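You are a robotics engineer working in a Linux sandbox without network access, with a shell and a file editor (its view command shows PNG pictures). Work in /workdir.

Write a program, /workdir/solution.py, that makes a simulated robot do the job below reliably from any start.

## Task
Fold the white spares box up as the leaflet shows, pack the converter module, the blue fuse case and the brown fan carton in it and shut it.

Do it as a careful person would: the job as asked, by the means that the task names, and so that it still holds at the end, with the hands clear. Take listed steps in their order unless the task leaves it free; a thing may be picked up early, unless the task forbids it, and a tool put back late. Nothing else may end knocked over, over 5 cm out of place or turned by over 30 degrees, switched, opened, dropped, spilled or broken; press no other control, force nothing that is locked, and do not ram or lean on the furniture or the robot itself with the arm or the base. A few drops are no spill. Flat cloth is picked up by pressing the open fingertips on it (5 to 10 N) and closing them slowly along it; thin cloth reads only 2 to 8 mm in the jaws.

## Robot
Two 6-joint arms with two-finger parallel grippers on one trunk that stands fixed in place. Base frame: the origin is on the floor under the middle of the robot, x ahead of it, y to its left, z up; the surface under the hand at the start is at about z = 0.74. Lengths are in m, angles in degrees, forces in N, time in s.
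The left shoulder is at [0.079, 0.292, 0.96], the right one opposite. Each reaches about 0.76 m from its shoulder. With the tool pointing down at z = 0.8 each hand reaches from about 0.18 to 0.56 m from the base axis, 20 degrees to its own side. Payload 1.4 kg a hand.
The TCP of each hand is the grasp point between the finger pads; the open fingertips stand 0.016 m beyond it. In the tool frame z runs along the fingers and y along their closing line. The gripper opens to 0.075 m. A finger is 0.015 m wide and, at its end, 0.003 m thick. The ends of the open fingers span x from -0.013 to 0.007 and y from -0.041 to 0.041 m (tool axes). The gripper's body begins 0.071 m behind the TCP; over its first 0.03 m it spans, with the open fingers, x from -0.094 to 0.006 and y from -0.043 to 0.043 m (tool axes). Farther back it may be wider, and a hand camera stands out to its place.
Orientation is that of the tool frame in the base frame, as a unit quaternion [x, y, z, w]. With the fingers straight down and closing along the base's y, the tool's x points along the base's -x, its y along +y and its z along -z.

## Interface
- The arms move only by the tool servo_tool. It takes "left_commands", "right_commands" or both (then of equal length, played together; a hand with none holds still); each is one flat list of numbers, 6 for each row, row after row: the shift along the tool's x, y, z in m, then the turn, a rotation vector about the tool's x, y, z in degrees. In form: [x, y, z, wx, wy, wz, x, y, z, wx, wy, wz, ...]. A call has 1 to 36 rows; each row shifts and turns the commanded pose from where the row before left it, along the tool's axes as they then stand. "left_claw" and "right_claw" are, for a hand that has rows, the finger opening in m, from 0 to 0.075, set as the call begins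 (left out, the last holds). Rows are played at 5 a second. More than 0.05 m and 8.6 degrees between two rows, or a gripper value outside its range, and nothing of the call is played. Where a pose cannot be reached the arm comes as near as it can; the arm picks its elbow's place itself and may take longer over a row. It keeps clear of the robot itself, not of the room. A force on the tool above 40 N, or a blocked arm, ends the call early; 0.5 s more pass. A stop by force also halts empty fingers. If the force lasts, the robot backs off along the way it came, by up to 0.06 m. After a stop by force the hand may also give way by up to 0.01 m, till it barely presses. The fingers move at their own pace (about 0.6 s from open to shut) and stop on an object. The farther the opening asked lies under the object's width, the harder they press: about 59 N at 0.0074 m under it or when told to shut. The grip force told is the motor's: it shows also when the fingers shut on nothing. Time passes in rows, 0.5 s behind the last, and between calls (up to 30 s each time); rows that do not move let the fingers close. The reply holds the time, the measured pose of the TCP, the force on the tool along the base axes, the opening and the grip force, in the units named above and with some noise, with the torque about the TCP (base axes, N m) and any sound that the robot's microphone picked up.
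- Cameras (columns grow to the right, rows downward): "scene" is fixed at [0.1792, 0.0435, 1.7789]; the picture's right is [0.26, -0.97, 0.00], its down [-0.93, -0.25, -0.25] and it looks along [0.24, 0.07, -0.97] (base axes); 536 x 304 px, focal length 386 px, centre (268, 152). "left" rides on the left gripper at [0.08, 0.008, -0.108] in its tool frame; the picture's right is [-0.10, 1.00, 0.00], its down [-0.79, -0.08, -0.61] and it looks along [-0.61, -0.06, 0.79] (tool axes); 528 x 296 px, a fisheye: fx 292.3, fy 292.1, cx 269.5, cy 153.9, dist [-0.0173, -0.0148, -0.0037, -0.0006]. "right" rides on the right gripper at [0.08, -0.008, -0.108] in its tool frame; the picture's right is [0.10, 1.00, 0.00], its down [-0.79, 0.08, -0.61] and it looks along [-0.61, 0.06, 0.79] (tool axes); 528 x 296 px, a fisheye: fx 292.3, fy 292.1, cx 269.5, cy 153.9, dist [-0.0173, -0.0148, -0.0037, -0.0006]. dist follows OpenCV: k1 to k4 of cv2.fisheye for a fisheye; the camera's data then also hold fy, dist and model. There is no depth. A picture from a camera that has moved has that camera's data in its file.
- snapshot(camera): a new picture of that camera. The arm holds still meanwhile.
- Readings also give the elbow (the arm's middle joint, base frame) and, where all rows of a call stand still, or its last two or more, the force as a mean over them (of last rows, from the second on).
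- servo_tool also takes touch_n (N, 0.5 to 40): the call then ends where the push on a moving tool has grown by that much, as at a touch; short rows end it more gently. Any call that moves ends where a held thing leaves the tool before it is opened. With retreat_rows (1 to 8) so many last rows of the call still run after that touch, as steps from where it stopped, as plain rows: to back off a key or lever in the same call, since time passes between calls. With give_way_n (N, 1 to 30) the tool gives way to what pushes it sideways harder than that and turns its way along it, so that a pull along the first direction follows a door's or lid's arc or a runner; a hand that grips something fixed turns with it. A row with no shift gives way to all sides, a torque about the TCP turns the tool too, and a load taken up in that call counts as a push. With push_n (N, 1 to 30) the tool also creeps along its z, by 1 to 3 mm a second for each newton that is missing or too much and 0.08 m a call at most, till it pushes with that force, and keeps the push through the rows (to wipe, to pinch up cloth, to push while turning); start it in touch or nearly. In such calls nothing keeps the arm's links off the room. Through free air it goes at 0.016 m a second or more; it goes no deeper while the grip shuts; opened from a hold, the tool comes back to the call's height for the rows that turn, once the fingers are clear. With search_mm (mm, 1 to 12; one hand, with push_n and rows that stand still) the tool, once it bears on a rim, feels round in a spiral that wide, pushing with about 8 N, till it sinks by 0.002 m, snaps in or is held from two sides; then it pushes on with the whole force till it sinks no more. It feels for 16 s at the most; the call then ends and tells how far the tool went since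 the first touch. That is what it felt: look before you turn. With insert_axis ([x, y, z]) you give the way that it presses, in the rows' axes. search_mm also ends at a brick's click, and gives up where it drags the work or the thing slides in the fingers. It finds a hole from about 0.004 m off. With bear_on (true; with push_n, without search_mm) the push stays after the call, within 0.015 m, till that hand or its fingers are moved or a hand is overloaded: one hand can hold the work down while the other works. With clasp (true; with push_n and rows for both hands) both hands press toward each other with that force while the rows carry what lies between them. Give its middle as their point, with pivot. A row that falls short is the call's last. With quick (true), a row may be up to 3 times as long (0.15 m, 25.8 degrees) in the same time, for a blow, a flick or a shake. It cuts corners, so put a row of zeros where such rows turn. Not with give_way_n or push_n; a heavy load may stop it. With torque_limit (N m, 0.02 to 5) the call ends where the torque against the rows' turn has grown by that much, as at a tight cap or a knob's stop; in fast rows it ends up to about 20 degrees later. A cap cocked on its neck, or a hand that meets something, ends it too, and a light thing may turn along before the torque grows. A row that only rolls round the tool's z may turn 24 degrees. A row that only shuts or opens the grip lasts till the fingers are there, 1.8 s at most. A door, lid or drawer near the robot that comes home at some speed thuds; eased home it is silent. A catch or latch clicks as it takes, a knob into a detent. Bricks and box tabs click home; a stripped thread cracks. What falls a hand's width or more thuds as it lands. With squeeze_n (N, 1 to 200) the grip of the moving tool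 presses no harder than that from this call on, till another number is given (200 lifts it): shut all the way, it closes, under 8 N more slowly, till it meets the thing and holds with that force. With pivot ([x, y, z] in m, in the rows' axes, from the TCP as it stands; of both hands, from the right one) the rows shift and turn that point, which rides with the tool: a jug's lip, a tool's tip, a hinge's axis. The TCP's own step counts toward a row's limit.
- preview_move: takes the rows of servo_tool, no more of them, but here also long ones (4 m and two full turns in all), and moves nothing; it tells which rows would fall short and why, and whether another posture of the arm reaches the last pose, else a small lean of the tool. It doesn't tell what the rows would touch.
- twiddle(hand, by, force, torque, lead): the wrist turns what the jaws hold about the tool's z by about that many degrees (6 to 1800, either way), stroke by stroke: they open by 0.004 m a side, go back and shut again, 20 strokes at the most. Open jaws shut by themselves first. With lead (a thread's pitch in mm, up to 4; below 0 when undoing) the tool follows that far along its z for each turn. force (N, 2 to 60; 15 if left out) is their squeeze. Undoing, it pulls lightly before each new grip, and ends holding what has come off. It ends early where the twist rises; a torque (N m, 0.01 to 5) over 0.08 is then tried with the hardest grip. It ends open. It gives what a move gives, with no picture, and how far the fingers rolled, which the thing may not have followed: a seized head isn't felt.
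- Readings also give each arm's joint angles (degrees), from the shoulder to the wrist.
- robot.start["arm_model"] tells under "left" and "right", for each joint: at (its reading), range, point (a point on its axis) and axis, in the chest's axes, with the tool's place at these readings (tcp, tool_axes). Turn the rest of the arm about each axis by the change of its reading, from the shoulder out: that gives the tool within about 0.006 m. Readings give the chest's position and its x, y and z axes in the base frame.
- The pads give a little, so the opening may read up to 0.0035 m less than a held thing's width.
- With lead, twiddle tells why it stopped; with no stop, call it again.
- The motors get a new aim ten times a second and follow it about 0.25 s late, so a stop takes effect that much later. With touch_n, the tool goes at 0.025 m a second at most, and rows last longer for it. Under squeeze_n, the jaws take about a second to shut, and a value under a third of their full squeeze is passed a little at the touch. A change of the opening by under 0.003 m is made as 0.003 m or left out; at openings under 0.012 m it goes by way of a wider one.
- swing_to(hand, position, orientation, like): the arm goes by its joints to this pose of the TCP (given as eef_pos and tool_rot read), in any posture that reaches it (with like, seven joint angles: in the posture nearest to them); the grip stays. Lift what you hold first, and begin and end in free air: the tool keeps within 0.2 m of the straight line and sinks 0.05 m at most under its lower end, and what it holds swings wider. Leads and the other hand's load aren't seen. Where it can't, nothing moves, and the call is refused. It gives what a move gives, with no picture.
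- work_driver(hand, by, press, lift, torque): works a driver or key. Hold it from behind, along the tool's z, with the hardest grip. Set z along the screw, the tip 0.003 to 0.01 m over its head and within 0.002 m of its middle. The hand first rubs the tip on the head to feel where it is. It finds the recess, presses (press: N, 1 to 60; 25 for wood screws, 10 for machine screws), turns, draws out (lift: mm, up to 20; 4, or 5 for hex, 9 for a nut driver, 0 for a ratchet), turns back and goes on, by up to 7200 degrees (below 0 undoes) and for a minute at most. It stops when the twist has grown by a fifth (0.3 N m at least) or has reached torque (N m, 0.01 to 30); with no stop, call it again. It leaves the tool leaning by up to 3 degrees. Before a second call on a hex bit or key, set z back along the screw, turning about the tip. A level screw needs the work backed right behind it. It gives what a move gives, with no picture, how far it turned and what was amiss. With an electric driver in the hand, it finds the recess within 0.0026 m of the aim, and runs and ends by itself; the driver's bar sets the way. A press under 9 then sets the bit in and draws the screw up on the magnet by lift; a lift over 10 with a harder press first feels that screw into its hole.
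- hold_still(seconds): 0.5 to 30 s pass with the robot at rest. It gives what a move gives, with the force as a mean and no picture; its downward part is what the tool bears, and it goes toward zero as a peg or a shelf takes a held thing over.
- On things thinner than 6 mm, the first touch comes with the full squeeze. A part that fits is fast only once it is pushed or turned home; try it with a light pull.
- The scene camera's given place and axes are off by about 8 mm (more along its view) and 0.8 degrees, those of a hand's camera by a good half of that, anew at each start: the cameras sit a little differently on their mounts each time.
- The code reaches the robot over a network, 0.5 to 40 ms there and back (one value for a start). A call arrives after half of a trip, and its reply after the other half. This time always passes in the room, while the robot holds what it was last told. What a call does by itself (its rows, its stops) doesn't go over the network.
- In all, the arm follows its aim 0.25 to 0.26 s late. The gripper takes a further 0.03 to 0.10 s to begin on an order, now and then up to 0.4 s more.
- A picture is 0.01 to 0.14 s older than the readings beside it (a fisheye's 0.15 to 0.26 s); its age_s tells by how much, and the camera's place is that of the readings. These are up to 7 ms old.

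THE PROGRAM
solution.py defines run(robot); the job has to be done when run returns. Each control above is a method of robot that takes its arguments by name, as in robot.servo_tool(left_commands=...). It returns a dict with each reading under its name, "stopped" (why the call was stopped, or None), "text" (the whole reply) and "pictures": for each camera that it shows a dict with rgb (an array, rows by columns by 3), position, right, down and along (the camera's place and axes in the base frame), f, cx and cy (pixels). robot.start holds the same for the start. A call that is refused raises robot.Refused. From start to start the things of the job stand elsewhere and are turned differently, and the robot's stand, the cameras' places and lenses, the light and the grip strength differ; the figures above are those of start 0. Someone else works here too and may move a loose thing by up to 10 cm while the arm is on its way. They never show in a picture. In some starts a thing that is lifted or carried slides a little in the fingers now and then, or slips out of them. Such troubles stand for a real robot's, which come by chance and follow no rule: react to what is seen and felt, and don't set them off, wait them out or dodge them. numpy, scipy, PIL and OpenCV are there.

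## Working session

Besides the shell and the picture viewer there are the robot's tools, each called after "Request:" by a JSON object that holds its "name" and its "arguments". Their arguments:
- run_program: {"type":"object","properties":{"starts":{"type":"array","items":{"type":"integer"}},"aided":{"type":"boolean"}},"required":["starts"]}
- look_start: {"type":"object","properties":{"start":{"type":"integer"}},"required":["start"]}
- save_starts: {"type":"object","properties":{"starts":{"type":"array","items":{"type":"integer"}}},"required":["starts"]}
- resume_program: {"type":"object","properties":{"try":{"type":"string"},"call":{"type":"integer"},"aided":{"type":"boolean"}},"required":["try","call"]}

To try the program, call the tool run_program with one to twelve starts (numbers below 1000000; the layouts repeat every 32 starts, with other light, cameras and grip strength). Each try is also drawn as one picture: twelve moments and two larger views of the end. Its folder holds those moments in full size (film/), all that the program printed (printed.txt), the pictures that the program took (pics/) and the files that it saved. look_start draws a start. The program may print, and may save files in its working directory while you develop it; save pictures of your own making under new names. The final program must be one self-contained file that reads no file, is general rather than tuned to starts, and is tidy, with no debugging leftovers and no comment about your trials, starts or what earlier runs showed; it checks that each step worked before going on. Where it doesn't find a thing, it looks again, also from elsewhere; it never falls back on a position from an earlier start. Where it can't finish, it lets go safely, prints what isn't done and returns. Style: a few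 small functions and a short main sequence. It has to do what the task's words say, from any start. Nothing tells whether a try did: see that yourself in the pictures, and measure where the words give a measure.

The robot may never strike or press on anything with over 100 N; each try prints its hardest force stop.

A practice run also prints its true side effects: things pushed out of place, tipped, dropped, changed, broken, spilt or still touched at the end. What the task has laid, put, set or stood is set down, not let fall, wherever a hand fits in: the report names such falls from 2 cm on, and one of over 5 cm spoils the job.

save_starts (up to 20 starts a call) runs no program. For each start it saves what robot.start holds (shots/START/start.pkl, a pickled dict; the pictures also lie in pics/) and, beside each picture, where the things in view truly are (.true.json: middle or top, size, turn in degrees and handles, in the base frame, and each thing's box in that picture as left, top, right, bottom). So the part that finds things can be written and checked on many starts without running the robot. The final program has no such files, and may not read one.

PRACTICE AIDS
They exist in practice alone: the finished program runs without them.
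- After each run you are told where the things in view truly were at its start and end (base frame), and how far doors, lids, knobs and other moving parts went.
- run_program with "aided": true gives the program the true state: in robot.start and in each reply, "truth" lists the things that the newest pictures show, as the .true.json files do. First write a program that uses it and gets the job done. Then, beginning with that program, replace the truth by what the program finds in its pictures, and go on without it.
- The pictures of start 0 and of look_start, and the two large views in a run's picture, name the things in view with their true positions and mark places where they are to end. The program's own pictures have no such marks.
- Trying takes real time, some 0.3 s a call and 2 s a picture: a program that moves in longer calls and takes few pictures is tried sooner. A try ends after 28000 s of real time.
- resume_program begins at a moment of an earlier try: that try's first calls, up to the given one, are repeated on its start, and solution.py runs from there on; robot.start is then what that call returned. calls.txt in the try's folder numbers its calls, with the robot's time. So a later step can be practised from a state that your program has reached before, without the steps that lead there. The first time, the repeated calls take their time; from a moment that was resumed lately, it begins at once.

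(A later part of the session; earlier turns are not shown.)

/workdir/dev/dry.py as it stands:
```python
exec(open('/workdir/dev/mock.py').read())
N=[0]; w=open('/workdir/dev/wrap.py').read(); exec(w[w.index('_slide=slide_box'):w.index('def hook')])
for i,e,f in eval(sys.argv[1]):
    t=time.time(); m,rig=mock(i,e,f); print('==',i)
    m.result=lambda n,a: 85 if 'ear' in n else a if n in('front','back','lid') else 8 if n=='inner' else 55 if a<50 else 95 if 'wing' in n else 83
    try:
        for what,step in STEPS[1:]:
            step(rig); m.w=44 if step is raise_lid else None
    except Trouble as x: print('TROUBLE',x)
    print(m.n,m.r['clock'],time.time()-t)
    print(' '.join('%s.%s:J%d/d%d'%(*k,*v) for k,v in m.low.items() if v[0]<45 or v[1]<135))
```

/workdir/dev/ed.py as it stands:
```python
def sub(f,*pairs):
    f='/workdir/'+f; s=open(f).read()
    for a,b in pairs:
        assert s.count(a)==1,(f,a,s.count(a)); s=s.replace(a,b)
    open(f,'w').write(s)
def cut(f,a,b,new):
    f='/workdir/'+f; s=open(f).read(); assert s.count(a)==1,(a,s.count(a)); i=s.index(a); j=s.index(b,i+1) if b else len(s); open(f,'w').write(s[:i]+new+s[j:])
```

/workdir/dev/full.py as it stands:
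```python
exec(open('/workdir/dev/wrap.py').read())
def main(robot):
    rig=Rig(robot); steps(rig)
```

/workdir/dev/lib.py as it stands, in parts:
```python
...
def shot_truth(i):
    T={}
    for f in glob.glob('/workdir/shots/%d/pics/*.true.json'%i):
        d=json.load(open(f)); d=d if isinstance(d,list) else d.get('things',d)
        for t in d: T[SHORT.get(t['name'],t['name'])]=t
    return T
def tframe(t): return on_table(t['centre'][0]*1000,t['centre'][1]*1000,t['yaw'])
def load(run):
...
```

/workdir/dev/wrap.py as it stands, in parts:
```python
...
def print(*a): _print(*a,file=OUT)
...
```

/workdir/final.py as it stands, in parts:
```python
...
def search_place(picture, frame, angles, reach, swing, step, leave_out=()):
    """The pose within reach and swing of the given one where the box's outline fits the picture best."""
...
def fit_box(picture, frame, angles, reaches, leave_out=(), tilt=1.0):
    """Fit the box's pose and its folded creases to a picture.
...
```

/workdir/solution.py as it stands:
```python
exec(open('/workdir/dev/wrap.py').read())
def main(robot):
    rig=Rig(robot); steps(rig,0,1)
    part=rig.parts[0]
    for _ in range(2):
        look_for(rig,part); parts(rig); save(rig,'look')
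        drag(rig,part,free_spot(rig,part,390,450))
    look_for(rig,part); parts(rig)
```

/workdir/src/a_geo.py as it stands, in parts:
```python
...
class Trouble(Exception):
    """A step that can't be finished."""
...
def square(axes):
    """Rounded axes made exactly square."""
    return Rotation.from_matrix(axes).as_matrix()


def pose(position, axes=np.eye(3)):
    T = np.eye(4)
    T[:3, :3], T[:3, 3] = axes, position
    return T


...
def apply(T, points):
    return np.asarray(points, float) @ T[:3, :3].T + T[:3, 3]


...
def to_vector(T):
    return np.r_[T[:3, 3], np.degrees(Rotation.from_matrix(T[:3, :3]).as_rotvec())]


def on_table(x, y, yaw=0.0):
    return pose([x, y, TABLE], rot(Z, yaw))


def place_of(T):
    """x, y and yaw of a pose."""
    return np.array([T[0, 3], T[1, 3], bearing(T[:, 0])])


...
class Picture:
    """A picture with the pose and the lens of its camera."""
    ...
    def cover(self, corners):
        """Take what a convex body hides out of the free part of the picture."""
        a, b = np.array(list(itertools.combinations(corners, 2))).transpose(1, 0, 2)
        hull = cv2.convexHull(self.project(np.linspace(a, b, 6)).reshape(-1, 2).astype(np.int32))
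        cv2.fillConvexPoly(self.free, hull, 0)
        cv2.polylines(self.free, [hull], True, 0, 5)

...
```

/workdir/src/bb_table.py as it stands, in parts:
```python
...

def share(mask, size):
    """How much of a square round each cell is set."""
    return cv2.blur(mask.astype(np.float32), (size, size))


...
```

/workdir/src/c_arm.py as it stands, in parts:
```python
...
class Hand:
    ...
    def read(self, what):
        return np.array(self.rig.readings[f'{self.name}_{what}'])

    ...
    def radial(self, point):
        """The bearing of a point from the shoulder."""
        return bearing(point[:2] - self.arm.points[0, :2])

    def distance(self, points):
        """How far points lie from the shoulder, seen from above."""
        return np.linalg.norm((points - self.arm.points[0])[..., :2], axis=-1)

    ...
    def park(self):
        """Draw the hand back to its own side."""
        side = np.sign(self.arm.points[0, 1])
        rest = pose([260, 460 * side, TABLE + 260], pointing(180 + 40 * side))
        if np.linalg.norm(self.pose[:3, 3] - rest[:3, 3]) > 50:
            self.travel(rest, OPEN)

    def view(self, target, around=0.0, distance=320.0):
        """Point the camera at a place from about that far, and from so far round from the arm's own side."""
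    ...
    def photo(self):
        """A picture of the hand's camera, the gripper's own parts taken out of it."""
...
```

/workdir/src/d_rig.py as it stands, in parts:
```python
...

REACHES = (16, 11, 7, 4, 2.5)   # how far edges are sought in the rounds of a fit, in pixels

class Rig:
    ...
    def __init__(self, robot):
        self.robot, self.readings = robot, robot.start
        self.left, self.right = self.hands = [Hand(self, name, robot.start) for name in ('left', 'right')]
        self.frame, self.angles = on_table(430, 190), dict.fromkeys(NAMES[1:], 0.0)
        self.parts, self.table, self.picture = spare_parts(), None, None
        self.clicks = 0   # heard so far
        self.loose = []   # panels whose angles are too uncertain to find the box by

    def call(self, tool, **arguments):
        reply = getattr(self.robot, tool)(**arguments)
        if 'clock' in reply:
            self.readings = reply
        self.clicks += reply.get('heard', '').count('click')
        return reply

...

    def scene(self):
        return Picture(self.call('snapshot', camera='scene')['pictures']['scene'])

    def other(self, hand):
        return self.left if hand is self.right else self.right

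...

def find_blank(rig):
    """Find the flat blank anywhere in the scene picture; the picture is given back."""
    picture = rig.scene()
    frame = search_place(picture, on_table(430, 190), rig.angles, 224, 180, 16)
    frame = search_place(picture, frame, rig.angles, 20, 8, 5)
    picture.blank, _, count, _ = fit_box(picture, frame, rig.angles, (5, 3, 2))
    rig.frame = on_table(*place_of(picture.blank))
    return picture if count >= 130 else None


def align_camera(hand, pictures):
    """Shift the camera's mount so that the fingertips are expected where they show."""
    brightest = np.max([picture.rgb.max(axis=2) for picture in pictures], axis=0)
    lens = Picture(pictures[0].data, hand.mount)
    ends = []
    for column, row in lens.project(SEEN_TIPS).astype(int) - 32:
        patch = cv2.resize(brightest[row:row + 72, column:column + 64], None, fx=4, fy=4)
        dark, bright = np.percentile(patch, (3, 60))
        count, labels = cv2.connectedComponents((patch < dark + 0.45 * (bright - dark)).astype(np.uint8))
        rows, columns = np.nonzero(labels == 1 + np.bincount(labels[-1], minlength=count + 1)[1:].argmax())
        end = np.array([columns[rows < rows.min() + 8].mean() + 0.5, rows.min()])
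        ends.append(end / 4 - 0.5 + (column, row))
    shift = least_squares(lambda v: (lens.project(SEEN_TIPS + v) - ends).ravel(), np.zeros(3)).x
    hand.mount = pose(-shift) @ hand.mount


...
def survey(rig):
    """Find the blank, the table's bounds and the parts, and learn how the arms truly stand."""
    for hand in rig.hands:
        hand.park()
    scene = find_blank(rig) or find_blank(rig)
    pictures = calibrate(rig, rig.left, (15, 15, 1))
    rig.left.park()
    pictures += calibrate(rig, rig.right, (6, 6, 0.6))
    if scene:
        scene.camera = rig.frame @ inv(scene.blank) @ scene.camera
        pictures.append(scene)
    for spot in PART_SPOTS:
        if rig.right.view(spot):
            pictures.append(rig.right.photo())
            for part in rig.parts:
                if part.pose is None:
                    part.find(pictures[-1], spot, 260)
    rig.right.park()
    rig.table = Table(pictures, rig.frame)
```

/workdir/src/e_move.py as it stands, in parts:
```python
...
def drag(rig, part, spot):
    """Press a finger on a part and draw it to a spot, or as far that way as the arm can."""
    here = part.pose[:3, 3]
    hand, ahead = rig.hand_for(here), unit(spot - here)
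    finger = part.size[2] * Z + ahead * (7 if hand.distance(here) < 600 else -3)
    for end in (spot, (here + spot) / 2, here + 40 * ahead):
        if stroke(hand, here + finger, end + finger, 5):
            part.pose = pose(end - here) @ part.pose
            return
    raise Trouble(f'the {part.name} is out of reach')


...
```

```bash
cd /workdir; python - <<'E'
import sys; sys.path.insert(0,'dev')
from ed import *
cut('src/d_rig.py','def find_blank','def align_camera','''def overviews(rig):
    """Pictures that may show the whole blank: an arm can hide it from the scene camera."""
    yield Picture(rig.call('snapshot', camera='scene')['pictures']['scene'])
    yield Picture(rig.robot.start['pictures']['scene'])
    for around, hand in itertools.product((0, 50), rig.hands):
        rig.other(hand).park()
        if hand.view(rig.frame[:3, 3], around, 450):
            yield hand.photo()


def find_blank(rig):
    """Find the flat blank anywhere on the table; gives the picture and the blank's pose as it shows there."""
    for picture in overviews(rig):
        frame = search_place(picture, rig.frame, rig.angles, 224, 180, 16)
        frame = search_place(picture, frame, rig.angles, 20, 8, 5)
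        blank, _, count, agreeing = fit_box(picture, frame, rig.angles, (11, 7, 5, 3, 2), tilt=3.0)
        if count >= 130 and agreeing > 0.7:
            rig.frame = on_table(*place_of(blank))
            return picture, blank
    raise Trouble('the blank is not to be found')


''')
sub('src/d_rig.py',('''    def scene(self):
        return Picture(self.call('snapshot', camera='scene')['pictures']['scene'])

''',''),('''    scene = find_blank(rig) or find_blank(rig)
    pictures''','''    overview, blank = find_blank(rig)
    rig.right.park()
    pictures'''),('''    if scene:
        scene.camera = rig.frame @ inv(scene.blank) @ scene.camera
        pictures.append(scene)
''','''    overview.camera = rig.frame @ inv(blank) @ overview.camera
    pictures.append(overview)
'''))
sub('src/e_move.py',('''    finger = part.size[2] * Z + ahead * (7 if hand.distance(here) < 600 else -3)
''','''    finger = part.size[2] * Z + 8 * rot(Z, hand.radial(here)) @ X   # it lands a little short
'''))
E
ls shots | wc -l; cat > dev/t_fb2.py <<'E'
exec(open('/workdir/dev/lib.py').read())
import re
ang=dict.fromkeys(NAMES[1:],0.0)
def rd(f):
    d=json.load(open(f[:-4]+'.json')); d['rgb']=cv2.imread(f)[...,::-1]; return d
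def test(p,T):
    o=[]
    frame = search_place(p, on_table(430,190), ang, 224, 180, 16)
    frame = search_place(p, frame, ang, 20, 8, 5)
    for re_,tilt in (((5,3,2),1),((11,7,5,3,2),3)):
        b,_,c,s=fit_box(p,frame,ang,re_,tilt=tilt); e=to_vector(inv(T)@b)
        o.append('%d %.2f e%d/%d t%.1f'%(c,s,np.hypot(*e[:2]),abs(e[5]),np.hypot(*e[3:5])))
    return ' | '.join(o)
if __name__=='__main__':
  for i in sorted(map(int,os.listdir('/workdir/shots')))[int(sys.argv[1])::2]:
    st=pickle.load(open('/workdir/shots/%d/start.pkl'%i,'rb')); T=tframe(shot_truth(i)['box'])
    print(i,np.round(place_of(T)),'S',test(Picture(st['pictures']['scene']),T),flush=True)
E
(python dev/t_fb2.py 0 > /tmp/0.txt & python dev/t_fb2.py 1 > /tmp/1.txt; wait); sort -n /tmp/0.txt /tmp/1.txt; cat runs/113_start40/pics/007_left.json
```

```text
32
0 [415. 133.  -5.] S 241 0.82 e19/0 t0.3 | 241 0.82 e19/0 t0.3
1 [376. 102.  -3.] S 202 0.80 e4/0 t1.5 | 201 0.80 e4/0 t1.2
2 [517. 124.  22.] S 310 0.93 e33/1 t0.3 | 310 0.93 e33/1 t0.3
3 [389. 181. -23.] S 298 0.87 e6/0 t0.9 | 298 0.87 e6/0 t0.9
4 [435. 233.   3.] S 257 0.84 e5/0 t0.5 | 257 0.84 e5/0 t0.9
5 [439. 263.   0.] S 251 0.89 e8/0 t0.6 | 251 0.89 e8/0 t0.8
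6 [381. 340. -29.] S 279 0.93 e14/0 t0.4 | 279 0.96 e15/0 t1.1
7 [515. 206.  31.] S 277 0.88 e17/1 t1.5 | 279 0.89 e16/1 t1.1
8 [437.  88.  14.] S 160 0.64 e111/176 t2.9 | 169 0.63 e118/177 t13.6
9 [366. 229.  13.] S 210 0.81 e17/0 t0.2 | 210 0.81 e17/0 t0.2
10 [458. 269.  -3.] S 318 0.90 e30/1 t0.9 | 317 0.90 e30/1 t0.9
11 [426. 112.  12.] S 249 0.87 e20/0 t0.8 | 248 0.86 e20/0 t1.1
12 [485.  75.  34.] S 225 0.82 e10/0 t0.2 | 226 0.83 e10/0 t0.9
13 [468. 198.   5.] S 282 0.89 e11/0 t1.6 | 283 0.89 e11/0 t1.1
14 [433. 116.   8.] S 278 0.90 e14/0 t0.4 | 278 0.90 e14/0 t0.5
15 [519.  44.  32.] S 296 0.99 e11/0 t0.5 | 296 1.00 e11/0 t0.3
16 [409. 278.  30.] S 214 0.76 e12/0 t0.5 | 214 0.76 e12/0 t0.6
17 [431. 192. -19.] S 255 0.82 e8/0 t0.7 | 256 0.82 e7/0 t0.3
18 [455. 140. -30.] S 231 0.79 e23/0 t0.7 | 231 0.80 e23/0 t0.9
19 [456. 110.  34.] S 240 0.86 e14/0 t0.6 | 242 0.87 e14/0 t1.1
20 [401. 126.  11.] S 258 0.89 e3/0 t0.4 | 257 0.89 e3/0 t0.7
21 [424. 104.   5.] S 231 0.77 e1/0 t0.9 | 230 0.77 e0/0 t0.5
22 [ 504.  164. -172.] S 257 0.84 e14/0 t1.0 | 257 0.84 e13/0 t0.4
23 [319. 136.  11.] S 291 0.94 e5/0 t0.2 | 290 0.94 e5/0 t0.3
24 [503. 115. -21.] S 237 0.89 e13/0 t1.1 | 237 0.89 e13/0 t1.2
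25 [439. 118.  20.] S 308 0.95 e12/0 t0.5 | 308 0.95 e12/0 t0.5
26 [504. 171.  45.] S 250 0.84 e7/0 t0.8 | 251 0.84 e7/0 t0.7
27 [342.  69.   2.] S 218 0.74 e7/0 t0.2 | 216 0.73 e7/0 t0.4
28 [388. 283.  -4.] S 309 0.93 e9/0 t0.7 | 309 0.93 e9/0 t0.7
29 [451. 137.   9.] S 307 0.96 e4/0 t0.3 | 308 0.97 e4/0 t0.4
30 [404.  52.   0.] S 215 0.76 e20/0 t1.2 | 213 0.76 e20/0 t1.0
31 [478. 194.  30.] S 185 0.76 e9/0 t2.2 | 184 0.75 e9/0 t1.7
{"position": [0.2382, 0.2887, 1.0663], "right": [0.273, 0.9617, -0.0224], "down": [0.8674, -0.2361, 0.438], "along": [0.416, -0.139, -0.8987], "f": 292.3, "cx": 269.5, "cy": 153.9, "fy": 292.1, "dist": [-0.0173, -0.0148, -0.0037, -0.0006], "model": "fisheye", "age_s": 0.171}
```

```bash
cd /workdir; python - <<'E'
import sys; sys.path.insert(0,'dev')
from ed import *
cut('src/d_rig.py','def find_blank','def align_camera','''def find_blank(rig):
    """Find the flat blank anywhere on the table; gives the picture and the blank's pose as it shows there."""
    def fit(picture, yaw):
        frame = search_place(picture, on_table(*WORKPLACE, yaw), rig.angles, 224, 45, 16)
        frame = search_place(picture, frame, rig.angles, 20, 8, 5)
        return fit_box(picture, frame, rig.angles, (11, 7, 5, 3, 2), tilt=3.0)

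    for picture in overviews(rig):
        blank, _, count, share = max((fit(picture, yaw) for yaw in (0, 90, 180, 270)), key=lambda f: f[2] * f[3])
        if count >= 130 and share > 0.74:
            rig.frame = on_table(*place_of(blank))
            return picture, blank
    raise Trouble('the blank is not to be found')


''')
sub('src/d_rig.py',('on_table(430, 190), dict','on_table(*WORKPLACE), dict'),('''REACHES = (16''','''WORKPLACE = (430, 190)          # the middle of where the box is sought
REACHES = (16'''))
sub('src/bb_table.py',('def share(mask','def density(mask'))
s=open('src/bb_table.py').read().replace('share(','density('); open('src/bb_table.py','w').write(s)
E
cat > dev/t_fb2.py <<'E'
exec(open('/workdir/dev/lib.py').read())
ang=dict.fromkeys(NAMES[1:],0.0)
def rd(f):
    d=json.load(open(f[:-4]+'.json')); d['rgb']=cv2.imread(f)[...,::-1]; return d
def test(p,T):
    o=[]
    for yaw in (0,90,180,270):
        frame = search_place(p, on_table(430,190,yaw), ang, 224, 45, 16)
        frame = search_place(p, frame, ang, 20, 8, 5)
        b,_,c,s=fit_box(p,frame,ang,(11,7,5,3,2),tilt=3); e=to_vector(inv(T)@b)
        o.append((c*s,'%d %.2f e%d/%d'%(c,s,np.hypot(*e[:2]),abs(e[5]))))
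    return ' | '.join(x[1] for x in sorted(o)[::-1][:2])
def hand(d,T=None):
    p=Picture(d); M=pose([80,8,-108],square(np.array([[-0.10,1,0],[-.79,-.08,-.61],[-.61,-.06,.79]]).T)); P=p.camera@inv(M)
    for side in(1,-1): p.cover(apply(P,(FINGER+[0,37.5,0])*[1,side,1]))
    p.cover(apply(P,PALM)); return p
k=int(sys.argv[1])
if k==0:
    for n in ('000_scene','004_scene','000_left','007_left','018_left','020_left'):
        d=rd('runs/113_start40/pics/%s.png'%n); print(-1,n,test(Picture(d) if 'scene' in n else hand(d),on_table(437,88,14)))
for i in sorted(map(int,os.listdir('/workdir/shots')))[k::2]:
    st=pickle.load(open('/workdir/shots/%d/start.pkl'%i,'rb')); T=tframe(shot_truth(i)['box'])
    print(i,'S',test(Picture(st['pictures']['scene']),T),'  L',test(hand(st['pictures']['left']),T),flush=True)
E
(python dev/t_fb2.py 0 > /tmp/0.txt & python dev/t_fb2.py 1 > /tmp/1.txt; wait); sort -n /tmp/0.txt /tmp/1.txt
```

```text
-1 000_left 250 0.91 e11/0 | 98 0.43 e146/179
-1 000_scene 310 0.96 e26/1 | 169 0.59 e124/176
-1 004_scene 40 0.61 e340/152 | 50 0.47 e172/88
-1 007_left 212 1.00 e13/0 | 84 0.40 e141/177
-1 018_left 257 0.94 e11/0 | 102 0.55 e137/177
-1 020_left 141 0.97 e8/0 | 62 0.50 e140/177
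0 S 241 0.82 e19/0 | 145 0.50 e150/177   L 178 0.98 e14/3 | 102 0.51 e140/177
1 S 202 0.80 e4/0 | 87 0.53 e40/90   L 155 0.87 e4/1 | 108 0.60 e151/177
2 S 310 0.93 e33/1 | 151 0.47 e143/175   L 233 0.92 e8/5 | 103 0.38 e144/169
3 S 298 0.87 e6/0 | 150 0.42 e144/177   L 181 0.94 e2/1 | 79 0.41 e142/179
4 S 257 0.84 e5/0 | 134 0.44 e137/177   L 273 0.95 e9/2 | 109 0.39 e131/179
5 S 251 0.89 e8/0 | 128 0.42 e137/176   L 247 0.95 e18/2 | 111 0.40 e131/174
6 S 279 0.96 e15/0 | 121 0.47 e14/179   L 187 0.94 e18/0 | 67 0.44 e33/85
7 S 279 0.89 e16/1 | 150 0.47 e129/179   L 215 0.95 e18/1 | 215 0.95 e18/1
8 S 244 0.87 e27/0 | 168 0.62 e118/177   L 264 0.92 e3/0 | 100 0.43 e149/179
9 S 210 0.81 e17/0 | 95 0.48 e64/89   L 169 0.96 e7/2 | 73 0.41 e142/175
10 S 318 0.90 e30/1 | 160 0.44 e162/178   L 251 0.95 e12/0 | 114 0.40 e136/174
11 S 248 0.86 e20/0 | 123 0.45 e119/178   L 186 0.93 e16/0 | 106 0.48 e119/178
12 S 225 0.82 e10/0 | 154 0.51 e151/179   L 206 0.94 e12/0 | 69 0.33 e89/166
13 S 283 0.89 e11/0 | 148 0.45 e129/177   L 258 0.92 e11/1 | 109 0.39 e158/173
14 S 278 0.90 e14/0 | 148 0.51 e151/178   L 201 0.94 e8/0 | 103 0.44 e149/178
15 S 296 1.00 e11/0 | 150 0.56 e127/176   L 204 0.94 e4/3 | 204 0.94 e4/3
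16 S 214 0.76 e12/0 | 136 0.50 e138/176   L 167 0.93 e18/1 | 167 0.92 e18/1
17 S 256 0.82 e7/0 | 161 0.54 e144/176   L 192 0.94 e11/3 | 76 0.46 e38/86
18 S 231 0.80 e23/0 | 111 0.37 e160/177   L 250 0.97 e22/0 | 250 0.97 e22/0
19 S 242 0.87 e14/0 | 137 0.50 e155/176   L 195 0.93 e28/4 | 88 0.41 e126/173
20 S 257 0.89 e3/0 | 146 0.60 e141/179   L 152 0.89 e11/0 | 69 0.48 e46/88
21 S 230 0.77 e0/0 | 128 0.45 e141/179   L 204 0.96 e13/1 | 102 0.44 e126/178
22 S 257 0.84 e13/0 | 145 0.48 e138/178   L 218 0.92 e10/2 | 94 0.49 e123/178
23 S 290 0.94 e5/0 | 153 0.54 e144/176   L 163 0.94 e42/0 | 80 0.51 e196/179
24 S 237 0.89 e13/0 | 128 0.43 e157/177   L 240 0.93 e13/3 | 94 0.39 e128/173
25 S 308 0.95 e12/0 | 160 0.50 e135/177   L 194 0.93 e30/2 | 93 0.45 e185/179
26 S 250 0.84 e7/0 | 250 0.83 e7/0   L 216 0.90 e18/4 | 216 0.90 e18/4
27 S 216 0.73 e7/0 | 116 0.51 e149/179   L 171 0.95 e23/2 | 109 0.51 e122/178
28 S 309 0.93 e9/0 | 161 0.46 e136/178   L 172 0.95 e8/3 | 112 0.59 e153/176
29 S 308 0.97 e4/0 | 161 0.51 e138/178   L 225 0.92 e23/0 | 106 0.43 e110/178
30 S 214 0.76 e20/0 | 162 0.66 e18/179   L 250 0.95 e15/3 | 118 0.41 e132/178
31 S 184 0.75 e9/0 | 82 0.67 e50/83   L 210 0.94 e27/1 | 102 0.48 e126/178
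```

```bash
cd /workdir; sed -i 's/count >= 130 and share > 0.74/count >= 130 and share > 0.72/' src/d_rig.py; python dev/dry.py '[(15,378,765),(7,340,735),(6,175,555)]' | grep -v "^0 " | tail -30; cp dev/full.py solution.py
```

```text
== 15
501 1326.3000000000013 6.020893335342407
straddle.l:J39/d453 ratchet.l:J40/d453 fold_ear.l:J28/d175 pinch_home.r:J35/d139 press_roll.l:J57/d6 carry_box.l:J60/d3
== 7
515 1343.3000000000018 6.291880130767822
press_roll.l:J69/d6 carry_box.l:J73/d4 raise_lid.l:J74/d129
== 6
505 1319.3000000000022 6.012720823287964
press_roll.l:J65/d6 carry_box.l:J67/d5 raise_lid.l:J74/d129
```

Request:
{"name": "run_program", "arguments": {"starts": [36,40,51,33,57,58,59,61,62,63], "aided": true}}

```text
start 36: the program ran to its end; ended at 2211 s after 1086 calls; force stops 3, the hardest at 40 N; side effects: none; picture: runs/115_start36/film.png
truly, at the start (base frame, m): white spares box middle [0.435, 0.233, 0.741], turned 3.0 degrees; converter module middle [0.533, -0.067, 0.749], turned -45.0 degrees; white spares box inside top [0.435, 0.235, 0.743], turned 3.0 degrees; blue fuse case middle [0.565, -0.201, 0.749], turned 130.0 degrees; brown fan carton middle [0.324, -0.141, 0.749], turned 116.0 degrees; white spares box left front ear middle [0.312, 0.12, 0.741], turned to -0.0 degrees (shut 90.0, open 0.0); white spares box left side middle [0.307, 0.227, 0.741], turned to 0.0 degrees (shut 90.0, open 0.0); white spares box front wall middle [0.44, 0.125, 0.741], turned to -0.0 degrees (shut 90.0, open 0.0); white spares box wall top middle [0.442, 0.095, 0.741], turned to -0.0 degrees (shut 90.0, open 0.0); white spares box inner wall middle [0.443, 0.066, 0.741], turned to -0.0 degrees (shut 90.0, open 0.0);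 white spares box left back ear middle [0.302, 0.335, 0.741], turned to 0.0 degrees (shut 90.0, open 0.0); white spares box back wall middle [0.43, 0.342, 0.741], turned to -0.0 degrees (shut 90.0, open 0.0); white spares box right front ear middle [0.568, 0.132, 0.741], turned to -0.0 degrees (shut 90.0, open 0.0); white spares box right side middle [0.563, 0.24, 0.741], turned to 0.0 degrees (shut 90.0, open 0.0); white spares box left lid wing middle [0.307, 0.442, 0.741], turned to 0.0 degrees (shut 90.0, open 0.0); white spares box right back ear middle [0.558, 0.347, 0.741], turned to 0.0 degrees (shut 90.0, open 0.0)
truly, at the end (base frame, m): white spares box middle [0.427, 0.006, 0.741], turned -3.0 degrees; converter module middle [0.394, 0.042, 0.752], turned -4.0 degrees; white spares box inside top [0.427, 0.008, 0.743], turned -3.0 degrees; blue fuse case middle [0.39, -0.018, 0.752], turned 177.0 degrees; brown fan carton middle [0.479, -0.006, 0.752], turned -2.0 degrees; white spares box left front ear middle [0.351, -0.068, 0.768], turned to 89.6 degrees (shut 90.0, open 0.0); white spares box wall top middle [0.423, -0.072, 0.795], turned to 88.4 degrees (shut 90.0, open 0.0); white spares box lid flap middle [0.423, -0.064, 0.775], turned to 88.1 degrees (shut 90.0, open 0.0); white spares box left lid wing middle [0.332, 0.015, 0.775], turned to 95.0 degrees (shut 90.0, open 0.0); white spares box front wall middle [0.423, -0.075, 0.768], turned to 89.5 degrees (shut 90.0, open 0.0); white spares box left side middle [0.325, 0.012, 0.768], turned to 89.5 degrees (shut 90.0, open 0.0); white spares box inner wall middle [0.423, -0.068, 0.769], turned to 90.8 degrees (shut 90.0, open 0.0); white spares box lid middle [0.427, 0.014, 0.796], turned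 to 91.5 degrees (shut 90.0, open 0.0); white spares box left back ear middle [0.359, 0.089, 0.768], turned to 89.5 degrees (shut 90.0, open 0.0); white spares box back wall middle [0.432, 0.089, 0.768], turned to 87.6 degrees (shut 90.0, open 0.0); white spares box right lid wing middle [0.523, 0.005, 0.775], turned to 91.8 degrees (shut 90.0, open 0.0)
truly, parts that move: white spares box left front ear turns from 90 (shut) to 0 (open) degrees: -0 at the start, -5.6 to 140.2 on the way, 89.6 at the end; white spares box left side turns from 90 (shut) to 0 (open) degrees: 0 at the start, 0 to 137.4 on the way, 89.5 at the end; white spares box front wall turns from 90 (shut) to 0 (open) degrees: -0 at the start, -1.6 to 91.4 on the way, 89.5 at the end; white spares box wall top turns from 90 (shut) to 0 (open) degrees: -0 at the start, -0.1 to 98.4 on the way, 88.4 at the end; white spares box inner wall turns from 90 (shut) to 0 (open) degrees: -0 at the start, -0.1 to 109.4 on the way, 90.8 at the end; white spares box left back ear turns from 90 (shut) to 0 (open) degrees: 0 at the start, -5.6 to 140.9 on the way, 89.5 at the end; white spares box back wall turns from 90 (shut) to 0 (open) degrees: -0 at the start, -1.3 to 90.5 on the way, 87.6 at the end; white spares box right front ear turns from 90 (shut) to 0 (open) degrees: -0 at the start, -5.5 to 141.1 on the way, 89.6 at the end

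start 40: the program ran to its end; ended at 2348 s after 1142 calls; force stops 5, the hardest at 40 N; side effects: none; picture: runs/115_start40/film.png
truly, at the start (base frame, m): white spares box middle [0.437, 0.088, 0.741], turned 14.0 degrees; converter module middle [0.521, -0.351, 0.749], turned -158.0 degrees; white spares box inside top [0.436, 0.089, 0.743], turned 14.0 degrees; blue fuse case middle [0.661, -0.241, 0.749], turned 99.0 degrees; brown fan carton middle [0.525, -0.223, 0.749], turned -111.0 degrees; white spares box left side middle [0.313, 0.056, 0.741], turned to 0.0 degrees (shut 90.0, open 0.0); white spares box left front ear middle [0.34, -0.048, 0.741], turned to -0.0 degrees (shut 90.0, open 0.0); white spares box left back ear middle [0.286, 0.16, 0.741], turned to 0.0 degrees (shut 90.0, open 0.0); white spares box inner wall middle [0.479, -0.075, 0.741], turned to -0.0 degrees (shut 90.0, open 0.0); white spares box front wall middle [0.464, -0.017, 0.741], turned to -0.0 degrees (shut 90.0, open 0.0); white spares box back wall middle [0.41, 0.192, 0.741], turned to -0.0 degrees (shut 90.0, open 0.0); white spares box wall top middle [0.471, -0.046, 0.741], turned to -0.0 degrees (shut 90.0, open 0.0); white spares box left lid wing middle [0.269, 0.266, 0.741], turned to 0.0 degrees (shut 90.0, open 0.0); white spares box lid middle [0.384, 0.292, 0.741], turned to -0.0 degrees (shut 90.0, open 0.0); white spares box right side middle [0.561, 0.12, 0.741], turned to 0.0 degrees (shut 90.0, open 0.0); white spares box right front ear middle [0.587, 0.015, 0.741], turned to -0.0 degrees (shut 90.0, open 0.0)
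truly, at the end (base frame, m): white spares box middle [0.415, 0.02, 0.741], turned -6.0 degrees; converter module middle [0.386, 0.056, 0.752], turned 174.0 degrees; white spares box inside top [0.416, 0.022, 0.743], turned -6.0 degrees; blue fuse case middle [0.376, -0.004, 0.752], turned -6.0 degrees; brown fan carton middle [0.46, 0.005, 0.752], turned -95.0 degrees; white spares box left front ear middle [0.336, -0.051, 0.768], turned to 89.6 degrees (shut 90.0, open 0.0); white spares box wall top middle [0.408, -0.058, 0.795], turned to 89.8 degrees (shut 90.0, open 0.0); white spares box lid flap middle [0.408, -0.05, 0.774], turned to 87.8 degrees (shut 90.0, open 0.0); white spares box front wall middle [0.407, -0.061, 0.768], turned to 89.5 degrees (shut 90.0, open 0.0); white spares box inner wall middle [0.408, -0.054, 0.768], turned to 89.4 degrees (shut 90.0, open 0.0); white spares box left lid wing middle [0.321, 0.033, 0.775], turned to 94.7 degrees (shut 90.0, open 0.0); white spares box left side middle [0.314, 0.03, 0.768], turned to 89.5 degrees (shut 90.0, open 0.0); white spares box lid middle [0.416, 0.027, 0.795], turned to 91.8 degrees (shut 90.0, open 0.0); white spares box left back ear middle [0.351, 0.105, 0.768], turned to 89.5 degrees (shut 90.0, open 0.0); white spares box right lid wing middle [0.512, 0.014, 0.775], turned to 90.8 degrees (shut 90.0, open 0.0); white spares box back wall middle [0.424, 0.102, 0.768], turned to 87.6 degrees (shut 90.0, open 0.0)
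truly, parts that move: white spares box left side turns from 90 (shut) to 0 (open) degrees: 0 at the start, 0 to 136.9 on the way, 89.5 at the end; white spares box left front ear turns from 90 (shut) to 0 (open) degrees: -0 at the start, -4.7 to 140.5 on the way, 89.6 at the end; white spares box left back ear turns from 90 (shut) to 0 (open) degrees: 0 at the start, -4.7 to 140.9 on the way, 89.5 at the end; white spares box inner wall turns from 90 (shut) to 0 (open) degrees: -0 at the start, -0 to 109.3 on the way, 89.4 at the end; white spares box front wall turns from 90 (shut) to 0 (open) degrees: -0 at the start, -2.1 to 91.9 on the way, 89.5 at the end; white spares box back wall turns from 90 (shut) to 0 (open) degrees: -0 at the start, -1.4 to 90.5 on the way, 87.6 at the end; white spares box wall top turns from 90 (shut) to 0 (open) degrees: -0 at the start, -0.1 to 104.5 on the way, 89.8 at the end; white spares box left lid wing turns from 90 (shut) to 0 (open) degrees: 0 at the start, 0 to 159.3 on the way, 94.7 at the end

start 51: the program ran to its end; ended at 2294 s after 1120 calls; force stops 2, the hardest at 40 N; side effects: none; picture: runs/115_start51/film.png
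truly, at the start (base frame, m): white spares box middle [0.456, 0.11, 0.741], turned 34.0 degrees; converter module middle [0.592, -0.187, 0.749], turned 111.0 degrees; white spares box inside top [0.455, 0.112, 0.743], turned 34.0 degrees; blue fuse case middle [0.407, -0.252, 0.749], turned -34.0 degrees; brown fan carton middle [0.402, -0.15, 0.749], turned -141.0 degrees; white spares box left back ear middle [0.29, 0.129, 0.741], turned to 0.0 degrees (shut 90.0, open 0.0); white spares box left side middle [0.349, 0.039, 0.741], turned to 0.0 degrees (shut 90.0, open 0.0); white spares box back wall middle [0.396, 0.2, 0.741], turned to -0.0 degrees (shut 90.0, open 0.0); white spares box left lid wing middle [0.239, 0.224, 0.741], turned to 0.0 degrees (shut 90.0, open 0.0); white spares box lid middle [0.339, 0.286, 0.741], turned to -0.0 degrees (shut 90.0, open 0.0); white spares box left front ear middle [0.408, -0.05, 0.741], turned to -0.0 degrees (shut 90.0, open 0.0); white spares box lid flap middle [0.285, 0.368, 0.741], turned to 0.0 degrees (shut 90.0, open 0.0); white spares box right back ear middle [0.503, 0.271, 0.741], turned to 0.0 degrees (shut 90.0, open 0.0); white spares box front wall middle [0.516, 0.02, 0.741], turned to -0.0 degrees (shut 90.0, open 0.0); white spares box right lid wing middle [0.435, 0.354, 0.741], turned to 0.0 degrees (shut 90.0, open 0.0); white spares box right side middle [0.563, 0.181, 0.741], turned to 0.0 degrees (shut 90.0, open 0.0)
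truly, at the end (base frame, m): white spares box middle [0.427, 0.025, 0.741], turned 0.0 degrees; converter module middle [0.392, 0.057, 0.752], turned 179.0 degrees; white spares box inside top [0.427, 0.027, 0.743], turned 0.0 degrees; blue fuse case middle [0.388, -0.003, 0.752], turned -1.0 degrees; brown fan carton middle [0.471, 0.015, 0.752], turned -90.0 degrees; white spares box left front ear middle [0.355, -0.053, 0.768], turned to 89.6 degrees (shut 90.0, open 0.0); white spares box wall top middle [0.427, -0.053, 0.795], turned to 88.9 degrees (shut 90.0, open 0.0); white spares box left lid wing middle [0.332, 0.029, 0.776], turned to 94.3 degrees (shut 90.0, open 0.0); white spares box lid flap middle [0.427, -0.045, 0.775], turned to 88.2 degrees (shut 90.0, open 0.0); white spares box left side middle [0.325, 0.026, 0.768], turned to 89.5 degrees (shut 90.0, open 0.0); white spares box front wall middle [0.427, -0.056, 0.768], turned to 89.5 degrees (shut 90.0, open 0.0); white spares box inner wall middle [0.427, -0.049, 0.769], turned to 90.3 degrees (shut 90.0, open 0.0); white spares box lid middle [0.427, 0.033, 0.796], turned to 91.4 degrees (shut 90.0, open 0.0); white spares box left back ear middle [0.355, 0.104, 0.768], turned to 89.5 degrees (shut 90.0, open 0.0); white spares box back wall middle [0.427, 0.108, 0.768], turned to 87.6 degrees (shut 90.0, open 0.0); white spares box right lid wing middle [0.522, 0.029, 0.776], turned to 95.4 degrees (shut 90.0, open 0.0)
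truly, parts that move: white spares box left back ear turns from 90 (shut) to 0 (open) degrees: 0 at the start, -6.5 to 141.6 on the way, 89.5 at the end; white spares box left side turns from 90 (shut) to 0 (open) degrees: 0 at the start, 0 to 137.8 on the way, 89.5 at the end; white spares box back wall turns from 90 (shut) to 0 (open) degrees: -0 at the start, -1.4 to 90.5 on the way, 87.6 at the end; white spares box left lid wing turns from 90 (shut) to 0 (open) degrees: 0 at the start, 0 to 158.7 on the way, 94.3 at the end; white spares box lid turns from 90 (shut) to 0 (open) degrees: -0 at the start, -0.3 to 92 on the way, 91.4 at the end; white spares box left front ear turns from 90 (shut) to 0 (open) degrees: -0 at the start, -6.5 to 140.4 on the way, 89.6 at the end; white spares box lid flap turns from 90 (shut) to 0 (open) degrees: 0 at the start, 0 to 153.6 on the way, 88.2 at the end; white spares box right back ear turns from 90 (shut) to 0 (open) degrees: 0 at the start, -8.7 to 141.3 on the way, 89.5 at the end

start 33: the program ran to its end; ended at 2227 s after 1069 calls; force stops 1, the hardest at 40 N; side effects: none; picture: runs/115_start33/film.png
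truly, at the start (base frame, m): white spares box middle [0.376, 0.101, 0.741], turned -3.0 degrees; converter module middle [0.631, -0.025, 0.749], turned 103.0 degrees; white spares box inside top [0.376, 0.103, 0.743], turned -3.0 degrees; blue fuse case middle [0.373, -0.229, 0.749], turned -26.0 degrees; brown fan carton middle [0.34, -0.15, 0.749], turned 95.0 degrees; white spares box inner wall middle [0.368, -0.066, 0.741], turned to -0.0 degrees (shut 90.0, open 0.0); white spares box left side middle [0.248, 0.107, 0.741], turned to 0.0 degrees (shut 90.0, open 0.0); white spares box wall top middle [0.37, -0.037, 0.741], turned to -0.0 degrees (shut 90.0, open 0.0); white spares box front wall middle [0.371, -0.007, 0.741], turned to -0.0 degrees (shut 90.0, open 0.0); white spares box left front ear middle [0.243, 0.0, 0.741], turned to -0.0 degrees (shut 90.0, open 0.0); white spares box back wall middle [0.381, 0.21, 0.741], turned to -0.0 degrees (shut 90.0, open 0.0); white spares box left back ear middle [0.253, 0.215, 0.741], turned to 0.0 degrees (shut 90.0, open 0.0); white spares box right side middle [0.504, 0.096, 0.741], turned to 0.0 degrees (shut 90.0, open 0.0); white spares box right front ear middle [0.499, -0.012, 0.741], turned to -0.0 degrees (shut 90.0, open 0.0); white spares box right back ear middle [0.509, 0.203, 0.741], turned to 0.0 degrees (shut 90.0, open 0.0); white spares box lid middle [0.386, 0.312, 0.741], turned to 0.0 degrees (shut 90.0, open 0.0)
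truly, at the end (base frame, m): white spares box middle [0.418, 0.01, 0.741], turned -4.0 degrees; converter module middle [0.383, 0.045, 0.752], turned -4.0 degrees; white spares box inside top [0.418, 0.012, 0.743], turned -4.0 degrees; blue fuse case middle [0.376, -0.018, 0.752], turned -4.0 degrees; brown fan carton middle [0.466, -0.005, 0.752], turned -2.0 degrees; white spares box left front ear middle [0.341, -0.064, 0.768], turned to 89.6 degrees (shut 90.0, open 0.0); white spares box wall top middle [0.413, -0.068, 0.794], turned to 90.8 degrees (shut 90.0, open 0.0); white spares box lid flap middle [0.414, -0.06, 0.774], turned to 88.0 degrees (shut 90.0, open 0.0); white spares box front wall middle [0.413, -0.072, 0.768], turned to 89.5 degrees (shut 90.0, open 0.0); white spares box inner wall middle [0.413, -0.065, 0.768], turned to 88.4 degrees (shut 90.0, open 0.0); white spares box left lid wing middle [0.323, 0.019, 0.775], turned to 93.7 degrees (shut 90.0, open 0.0); white spares box left side middle [0.316, 0.016, 0.768], turned to 89.5 degrees (shut 90.0, open 0.0); white spares box lid middle [0.418, 0.017, 0.796], turned to 91.6 degrees (shut 90.0, open 0.0); white spares box left back ear middle [0.35, 0.093, 0.768], turned to 89.5 degrees (shut 90.0, open 0.0); white spares box back wall middle [0.423, 0.092, 0.768], turned to 87.6 degrees (shut 90.0, open 0.0); white spares box right lid wing middle [0.515, 0.007, 0.775], turned to 89.7 degrees (shut 90.0, open 0.0)
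truly, parts that move: white spares box inner wall turns from 90 (shut) to 0 (open) degrees: -0 at the start, -0 to 107.3 on the way, 88.4 at the end; white spares box left side turns from 90 (shut) to 0 (open) degrees: 0 at the start, 0 to 137.9 on the way, 89.5 at the end; white spares box wall top turns from 90 (shut) to 0 (open) degrees: -0 at the start, -0.2 to 99.8 on the way, 90.8 at the end; white spares box front wall turns from 90 (shut) to 0 (open) degrees: -0 at the start, -3.3 to 91.2 on the way, 89.5 at the end; white spares box left front ear turns from 90 (shut) to 0 (open) degrees: -0 at the start, -6.8 to 141 on the way, 89.6 at the end; white spares box back wall turns from 90 (shut) to 0 (open) degrees: -0 at the start, -0.9 to 90.5 on the way, 87.6 at the end; white spares box left back ear turns from 90 (shut) to 0 (open) degrees: 0 at the start, -6.8 to 141.5 on the way, 89.5 at the end; white spares box right side turns from 90 (shut) to 0 (open) degrees: 0 at the start, 0 to 137.6 on the way, 89.5 at the end

start 57: the program ran to its end; ended at 2436 s after 1206 calls; force stops 4, the hardest at 46 N; side effects: none; picture: runs/115_start57/film.png
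truly, at the start (base frame, m): white spares box middle [0.439, 0.119, 0.741], turned 20.0 degrees; converter module middle [0.328, -0.174, 0.749], turned -17.0 degrees; white spares box inside top [0.438, 0.12, 0.743], turned 20.0 degrees; blue fuse case middle [0.521, -0.123, 0.749], turned 72.0 degrees; brown fan carton middle [0.515, -0.277, 0.749], turned -137.0 degrees; white spares box left side middle [0.318, 0.076, 0.741], turned to 0.0 degrees (shut 90.0, open 0.0); white spares box left back ear middle [0.282, 0.177, 0.741], turned to 0.0 degrees (shut 90.0, open 0.0); white spares box left front ear middle [0.354, -0.025, 0.741], turned to -0.0 degrees (shut 90.0, open 0.0); white spares box back wall middle [0.402, 0.221, 0.741], turned to -0.0 degrees (shut 90.0, open 0.0); white spares box front wall middle [0.475, 0.017, 0.741], turned to -0.0 degrees (shut 90.0, open 0.0); white spares box wall top middle [0.485, -0.012, 0.741], turned to -0.0 degrees (shut 90.0, open 0.0); white spares box left lid wing middle [0.256, 0.282, 0.741], turned to 0.0 degrees (shut 90.0, open 0.0); white spares box inner wall middle [0.495, -0.039, 0.741], turned to -0.0 degrees (shut 90.0, open 0.0); white spares box lid middle [0.368, 0.318, 0.741], turned to 0.0 degrees (shut 90.0, open 0.0); white spares box right side middle [0.559, 0.162, 0.741], turned to 0.0 degrees (shut 90.0, open 0.0); white spares box right back ear middle [0.523, 0.263, 0.741], turned to 0.0 degrees (shut 90.0, open 0.0)
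truly, at the end (base frame, m): white spares box middle [0.413, 0.025, 0.741], turned -1.0 degrees; converter module middle [0.378, 0.058, 0.752], turned -1.0 degrees; white spares box inside top [0.413, 0.026, 0.743], turned -1.0 degrees; blue fuse case middle [0.382, -0.002, 0.752], turned -1.0 degrees; brown fan carton middle [0.464, 0.014, 0.752], turned -91.0 degrees; white spares box left front ear middle [0.338, -0.052, 0.768], turned to 89.6 degrees (shut 90.0, open 0.0); white spares box wall top middle [0.411, -0.054, 0.794], turned to 91.0 degrees (shut 90.0, open 0.0); white spares box lid flap middle [0.411, -0.046, 0.774], turned to 87.7 degrees (shut 90.0, open 0.0); white spares box front wall middle [0.411, -0.057, 0.768], turned to 89.5 degrees (shut 90.0, open 0.0); white spares box inner wall middle [0.411, -0.05, 0.768], turned to 88.3 degrees (shut 90.0, open 0.0); white spares box left lid wing middle [0.317, 0.031, 0.775], turned to 93.9 degrees (shut 90.0, open 0.0); white spares box left side middle [0.311, 0.027, 0.768], turned to 89.5 degrees (shut 90.0, open 0.0); white spares box lid middle [0.413, 0.032, 0.795], turned to 91.9 degrees (shut 90.0, open 0.0); white spares box left back ear middle [0.342, 0.105, 0.768], turned to 89.5 degrees (shut 90.0, open 0.0); white spares box back wall middle [0.415, 0.107, 0.768], turned to 87.6 degrees (shut 90.0, open 0.0); white spares box right lid wing middle [0.508, 0.026, 0.775], turned to 93.8 degrees (shut 90.0, open 0.0)
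truly, parts that move: white spares box left side turns from 90 (shut) to 0 (open) degrees: 0 at the start, 0 to 137.8 on the way, 89.5 at the end; white spares box left back ear turns from 90 (shut) to 0 (open) degrees: 0 at the start, -6.5 to 140.3 on the way, 89.5 at the end; white spares box left front ear turns from 90 (shut) to 0 (open) degrees: -0 at the start, -6.5 to 140.9 on the way, 89.6 at the end; white spares box back wall turns from 90 (shut) to 0 (open) degrees: -0 at the start, -1.5 to 90.5 on the way, 87.6 at the end; white spares box front wall turns from 90 (shut) to 0 (open) degrees: -0 at the start, -2.1 to 91.4 on the way, 89.5 at the end; white spares box wall top turns from 90 (shut) to 0 (open) degrees: -0 at the start, -0.1 to 105.3 on the way, 91 at the end; white spares box left lid wing turns from 90 (shut) to 0 (open) degrees: 0 at the start, 0 to 157.8 on the way, 93.9 at the end; white spares box inner wall turns from 90 (shut) to 0 (open) degrees: -0 at the start, -0.1 to 109 on the way, 88.3 at the end

start 58: the program ran to its end; ended at 2421 s after 1196 calls; force stops 3, the hardest at 40 N; side effects: none; picture: runs/115_start58/film.png
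truly, at the start (base frame, m): white spares box middle [0.504, 0.171, 0.741], turned 45.0 degrees; converter module middle [0.642, -0.08, 0.749], turned 29.0 degrees; white spares box inside top [0.503, 0.172, 0.743], turned 45.0 degrees; blue fuse case middle [0.471, -0.202, 0.749], turned 39.0 degrees; brown fan carton middle [0.428, -0.052, 0.749], turned -120.0 degrees; white spares box left back ear middle [0.337, 0.157, 0.741], turned to 0.0 degrees (shut 90.0, open 0.0); white spares box left lid wing middle [0.269, 0.24, 0.741], turned to 0.0 degrees (shut 90.0, open 0.0); white spares box left side middle [0.413, 0.08, 0.741], turned to 0.0 degrees (shut 90.0, open 0.0); white spares box back wall middle [0.427, 0.248, 0.741], turned to -0.0 degrees (shut 90.0, open 0.0); white spares box lid middle [0.354, 0.321, 0.741], turned to -0.0 degrees (shut 90.0, open 0.0); white spares box left front ear middle [0.489, 0.005, 0.741], turned to -0.0 degrees (shut 90.0, open 0.0); white spares box lid flap middle [0.285, 0.39, 0.741], turned to 0.0 degrees (shut 90.0, open 0.0); white spares box front wall middle [0.58, 0.094, 0.741], turned to -0.0 degrees (shut 90.0, open 0.0); white spares box right back ear middle [0.518, 0.338, 0.741], turned to 0.0 degrees (shut 90.0, open 0.0); white spares box right lid wing middle [0.435, 0.406, 0.741], turned to 0.0 degrees (shut 90.0, open 0.0); white spares box wall top middle [0.601, 0.073, 0.741], turned to -0.0 degrees (shut 90.0, open 0.0)
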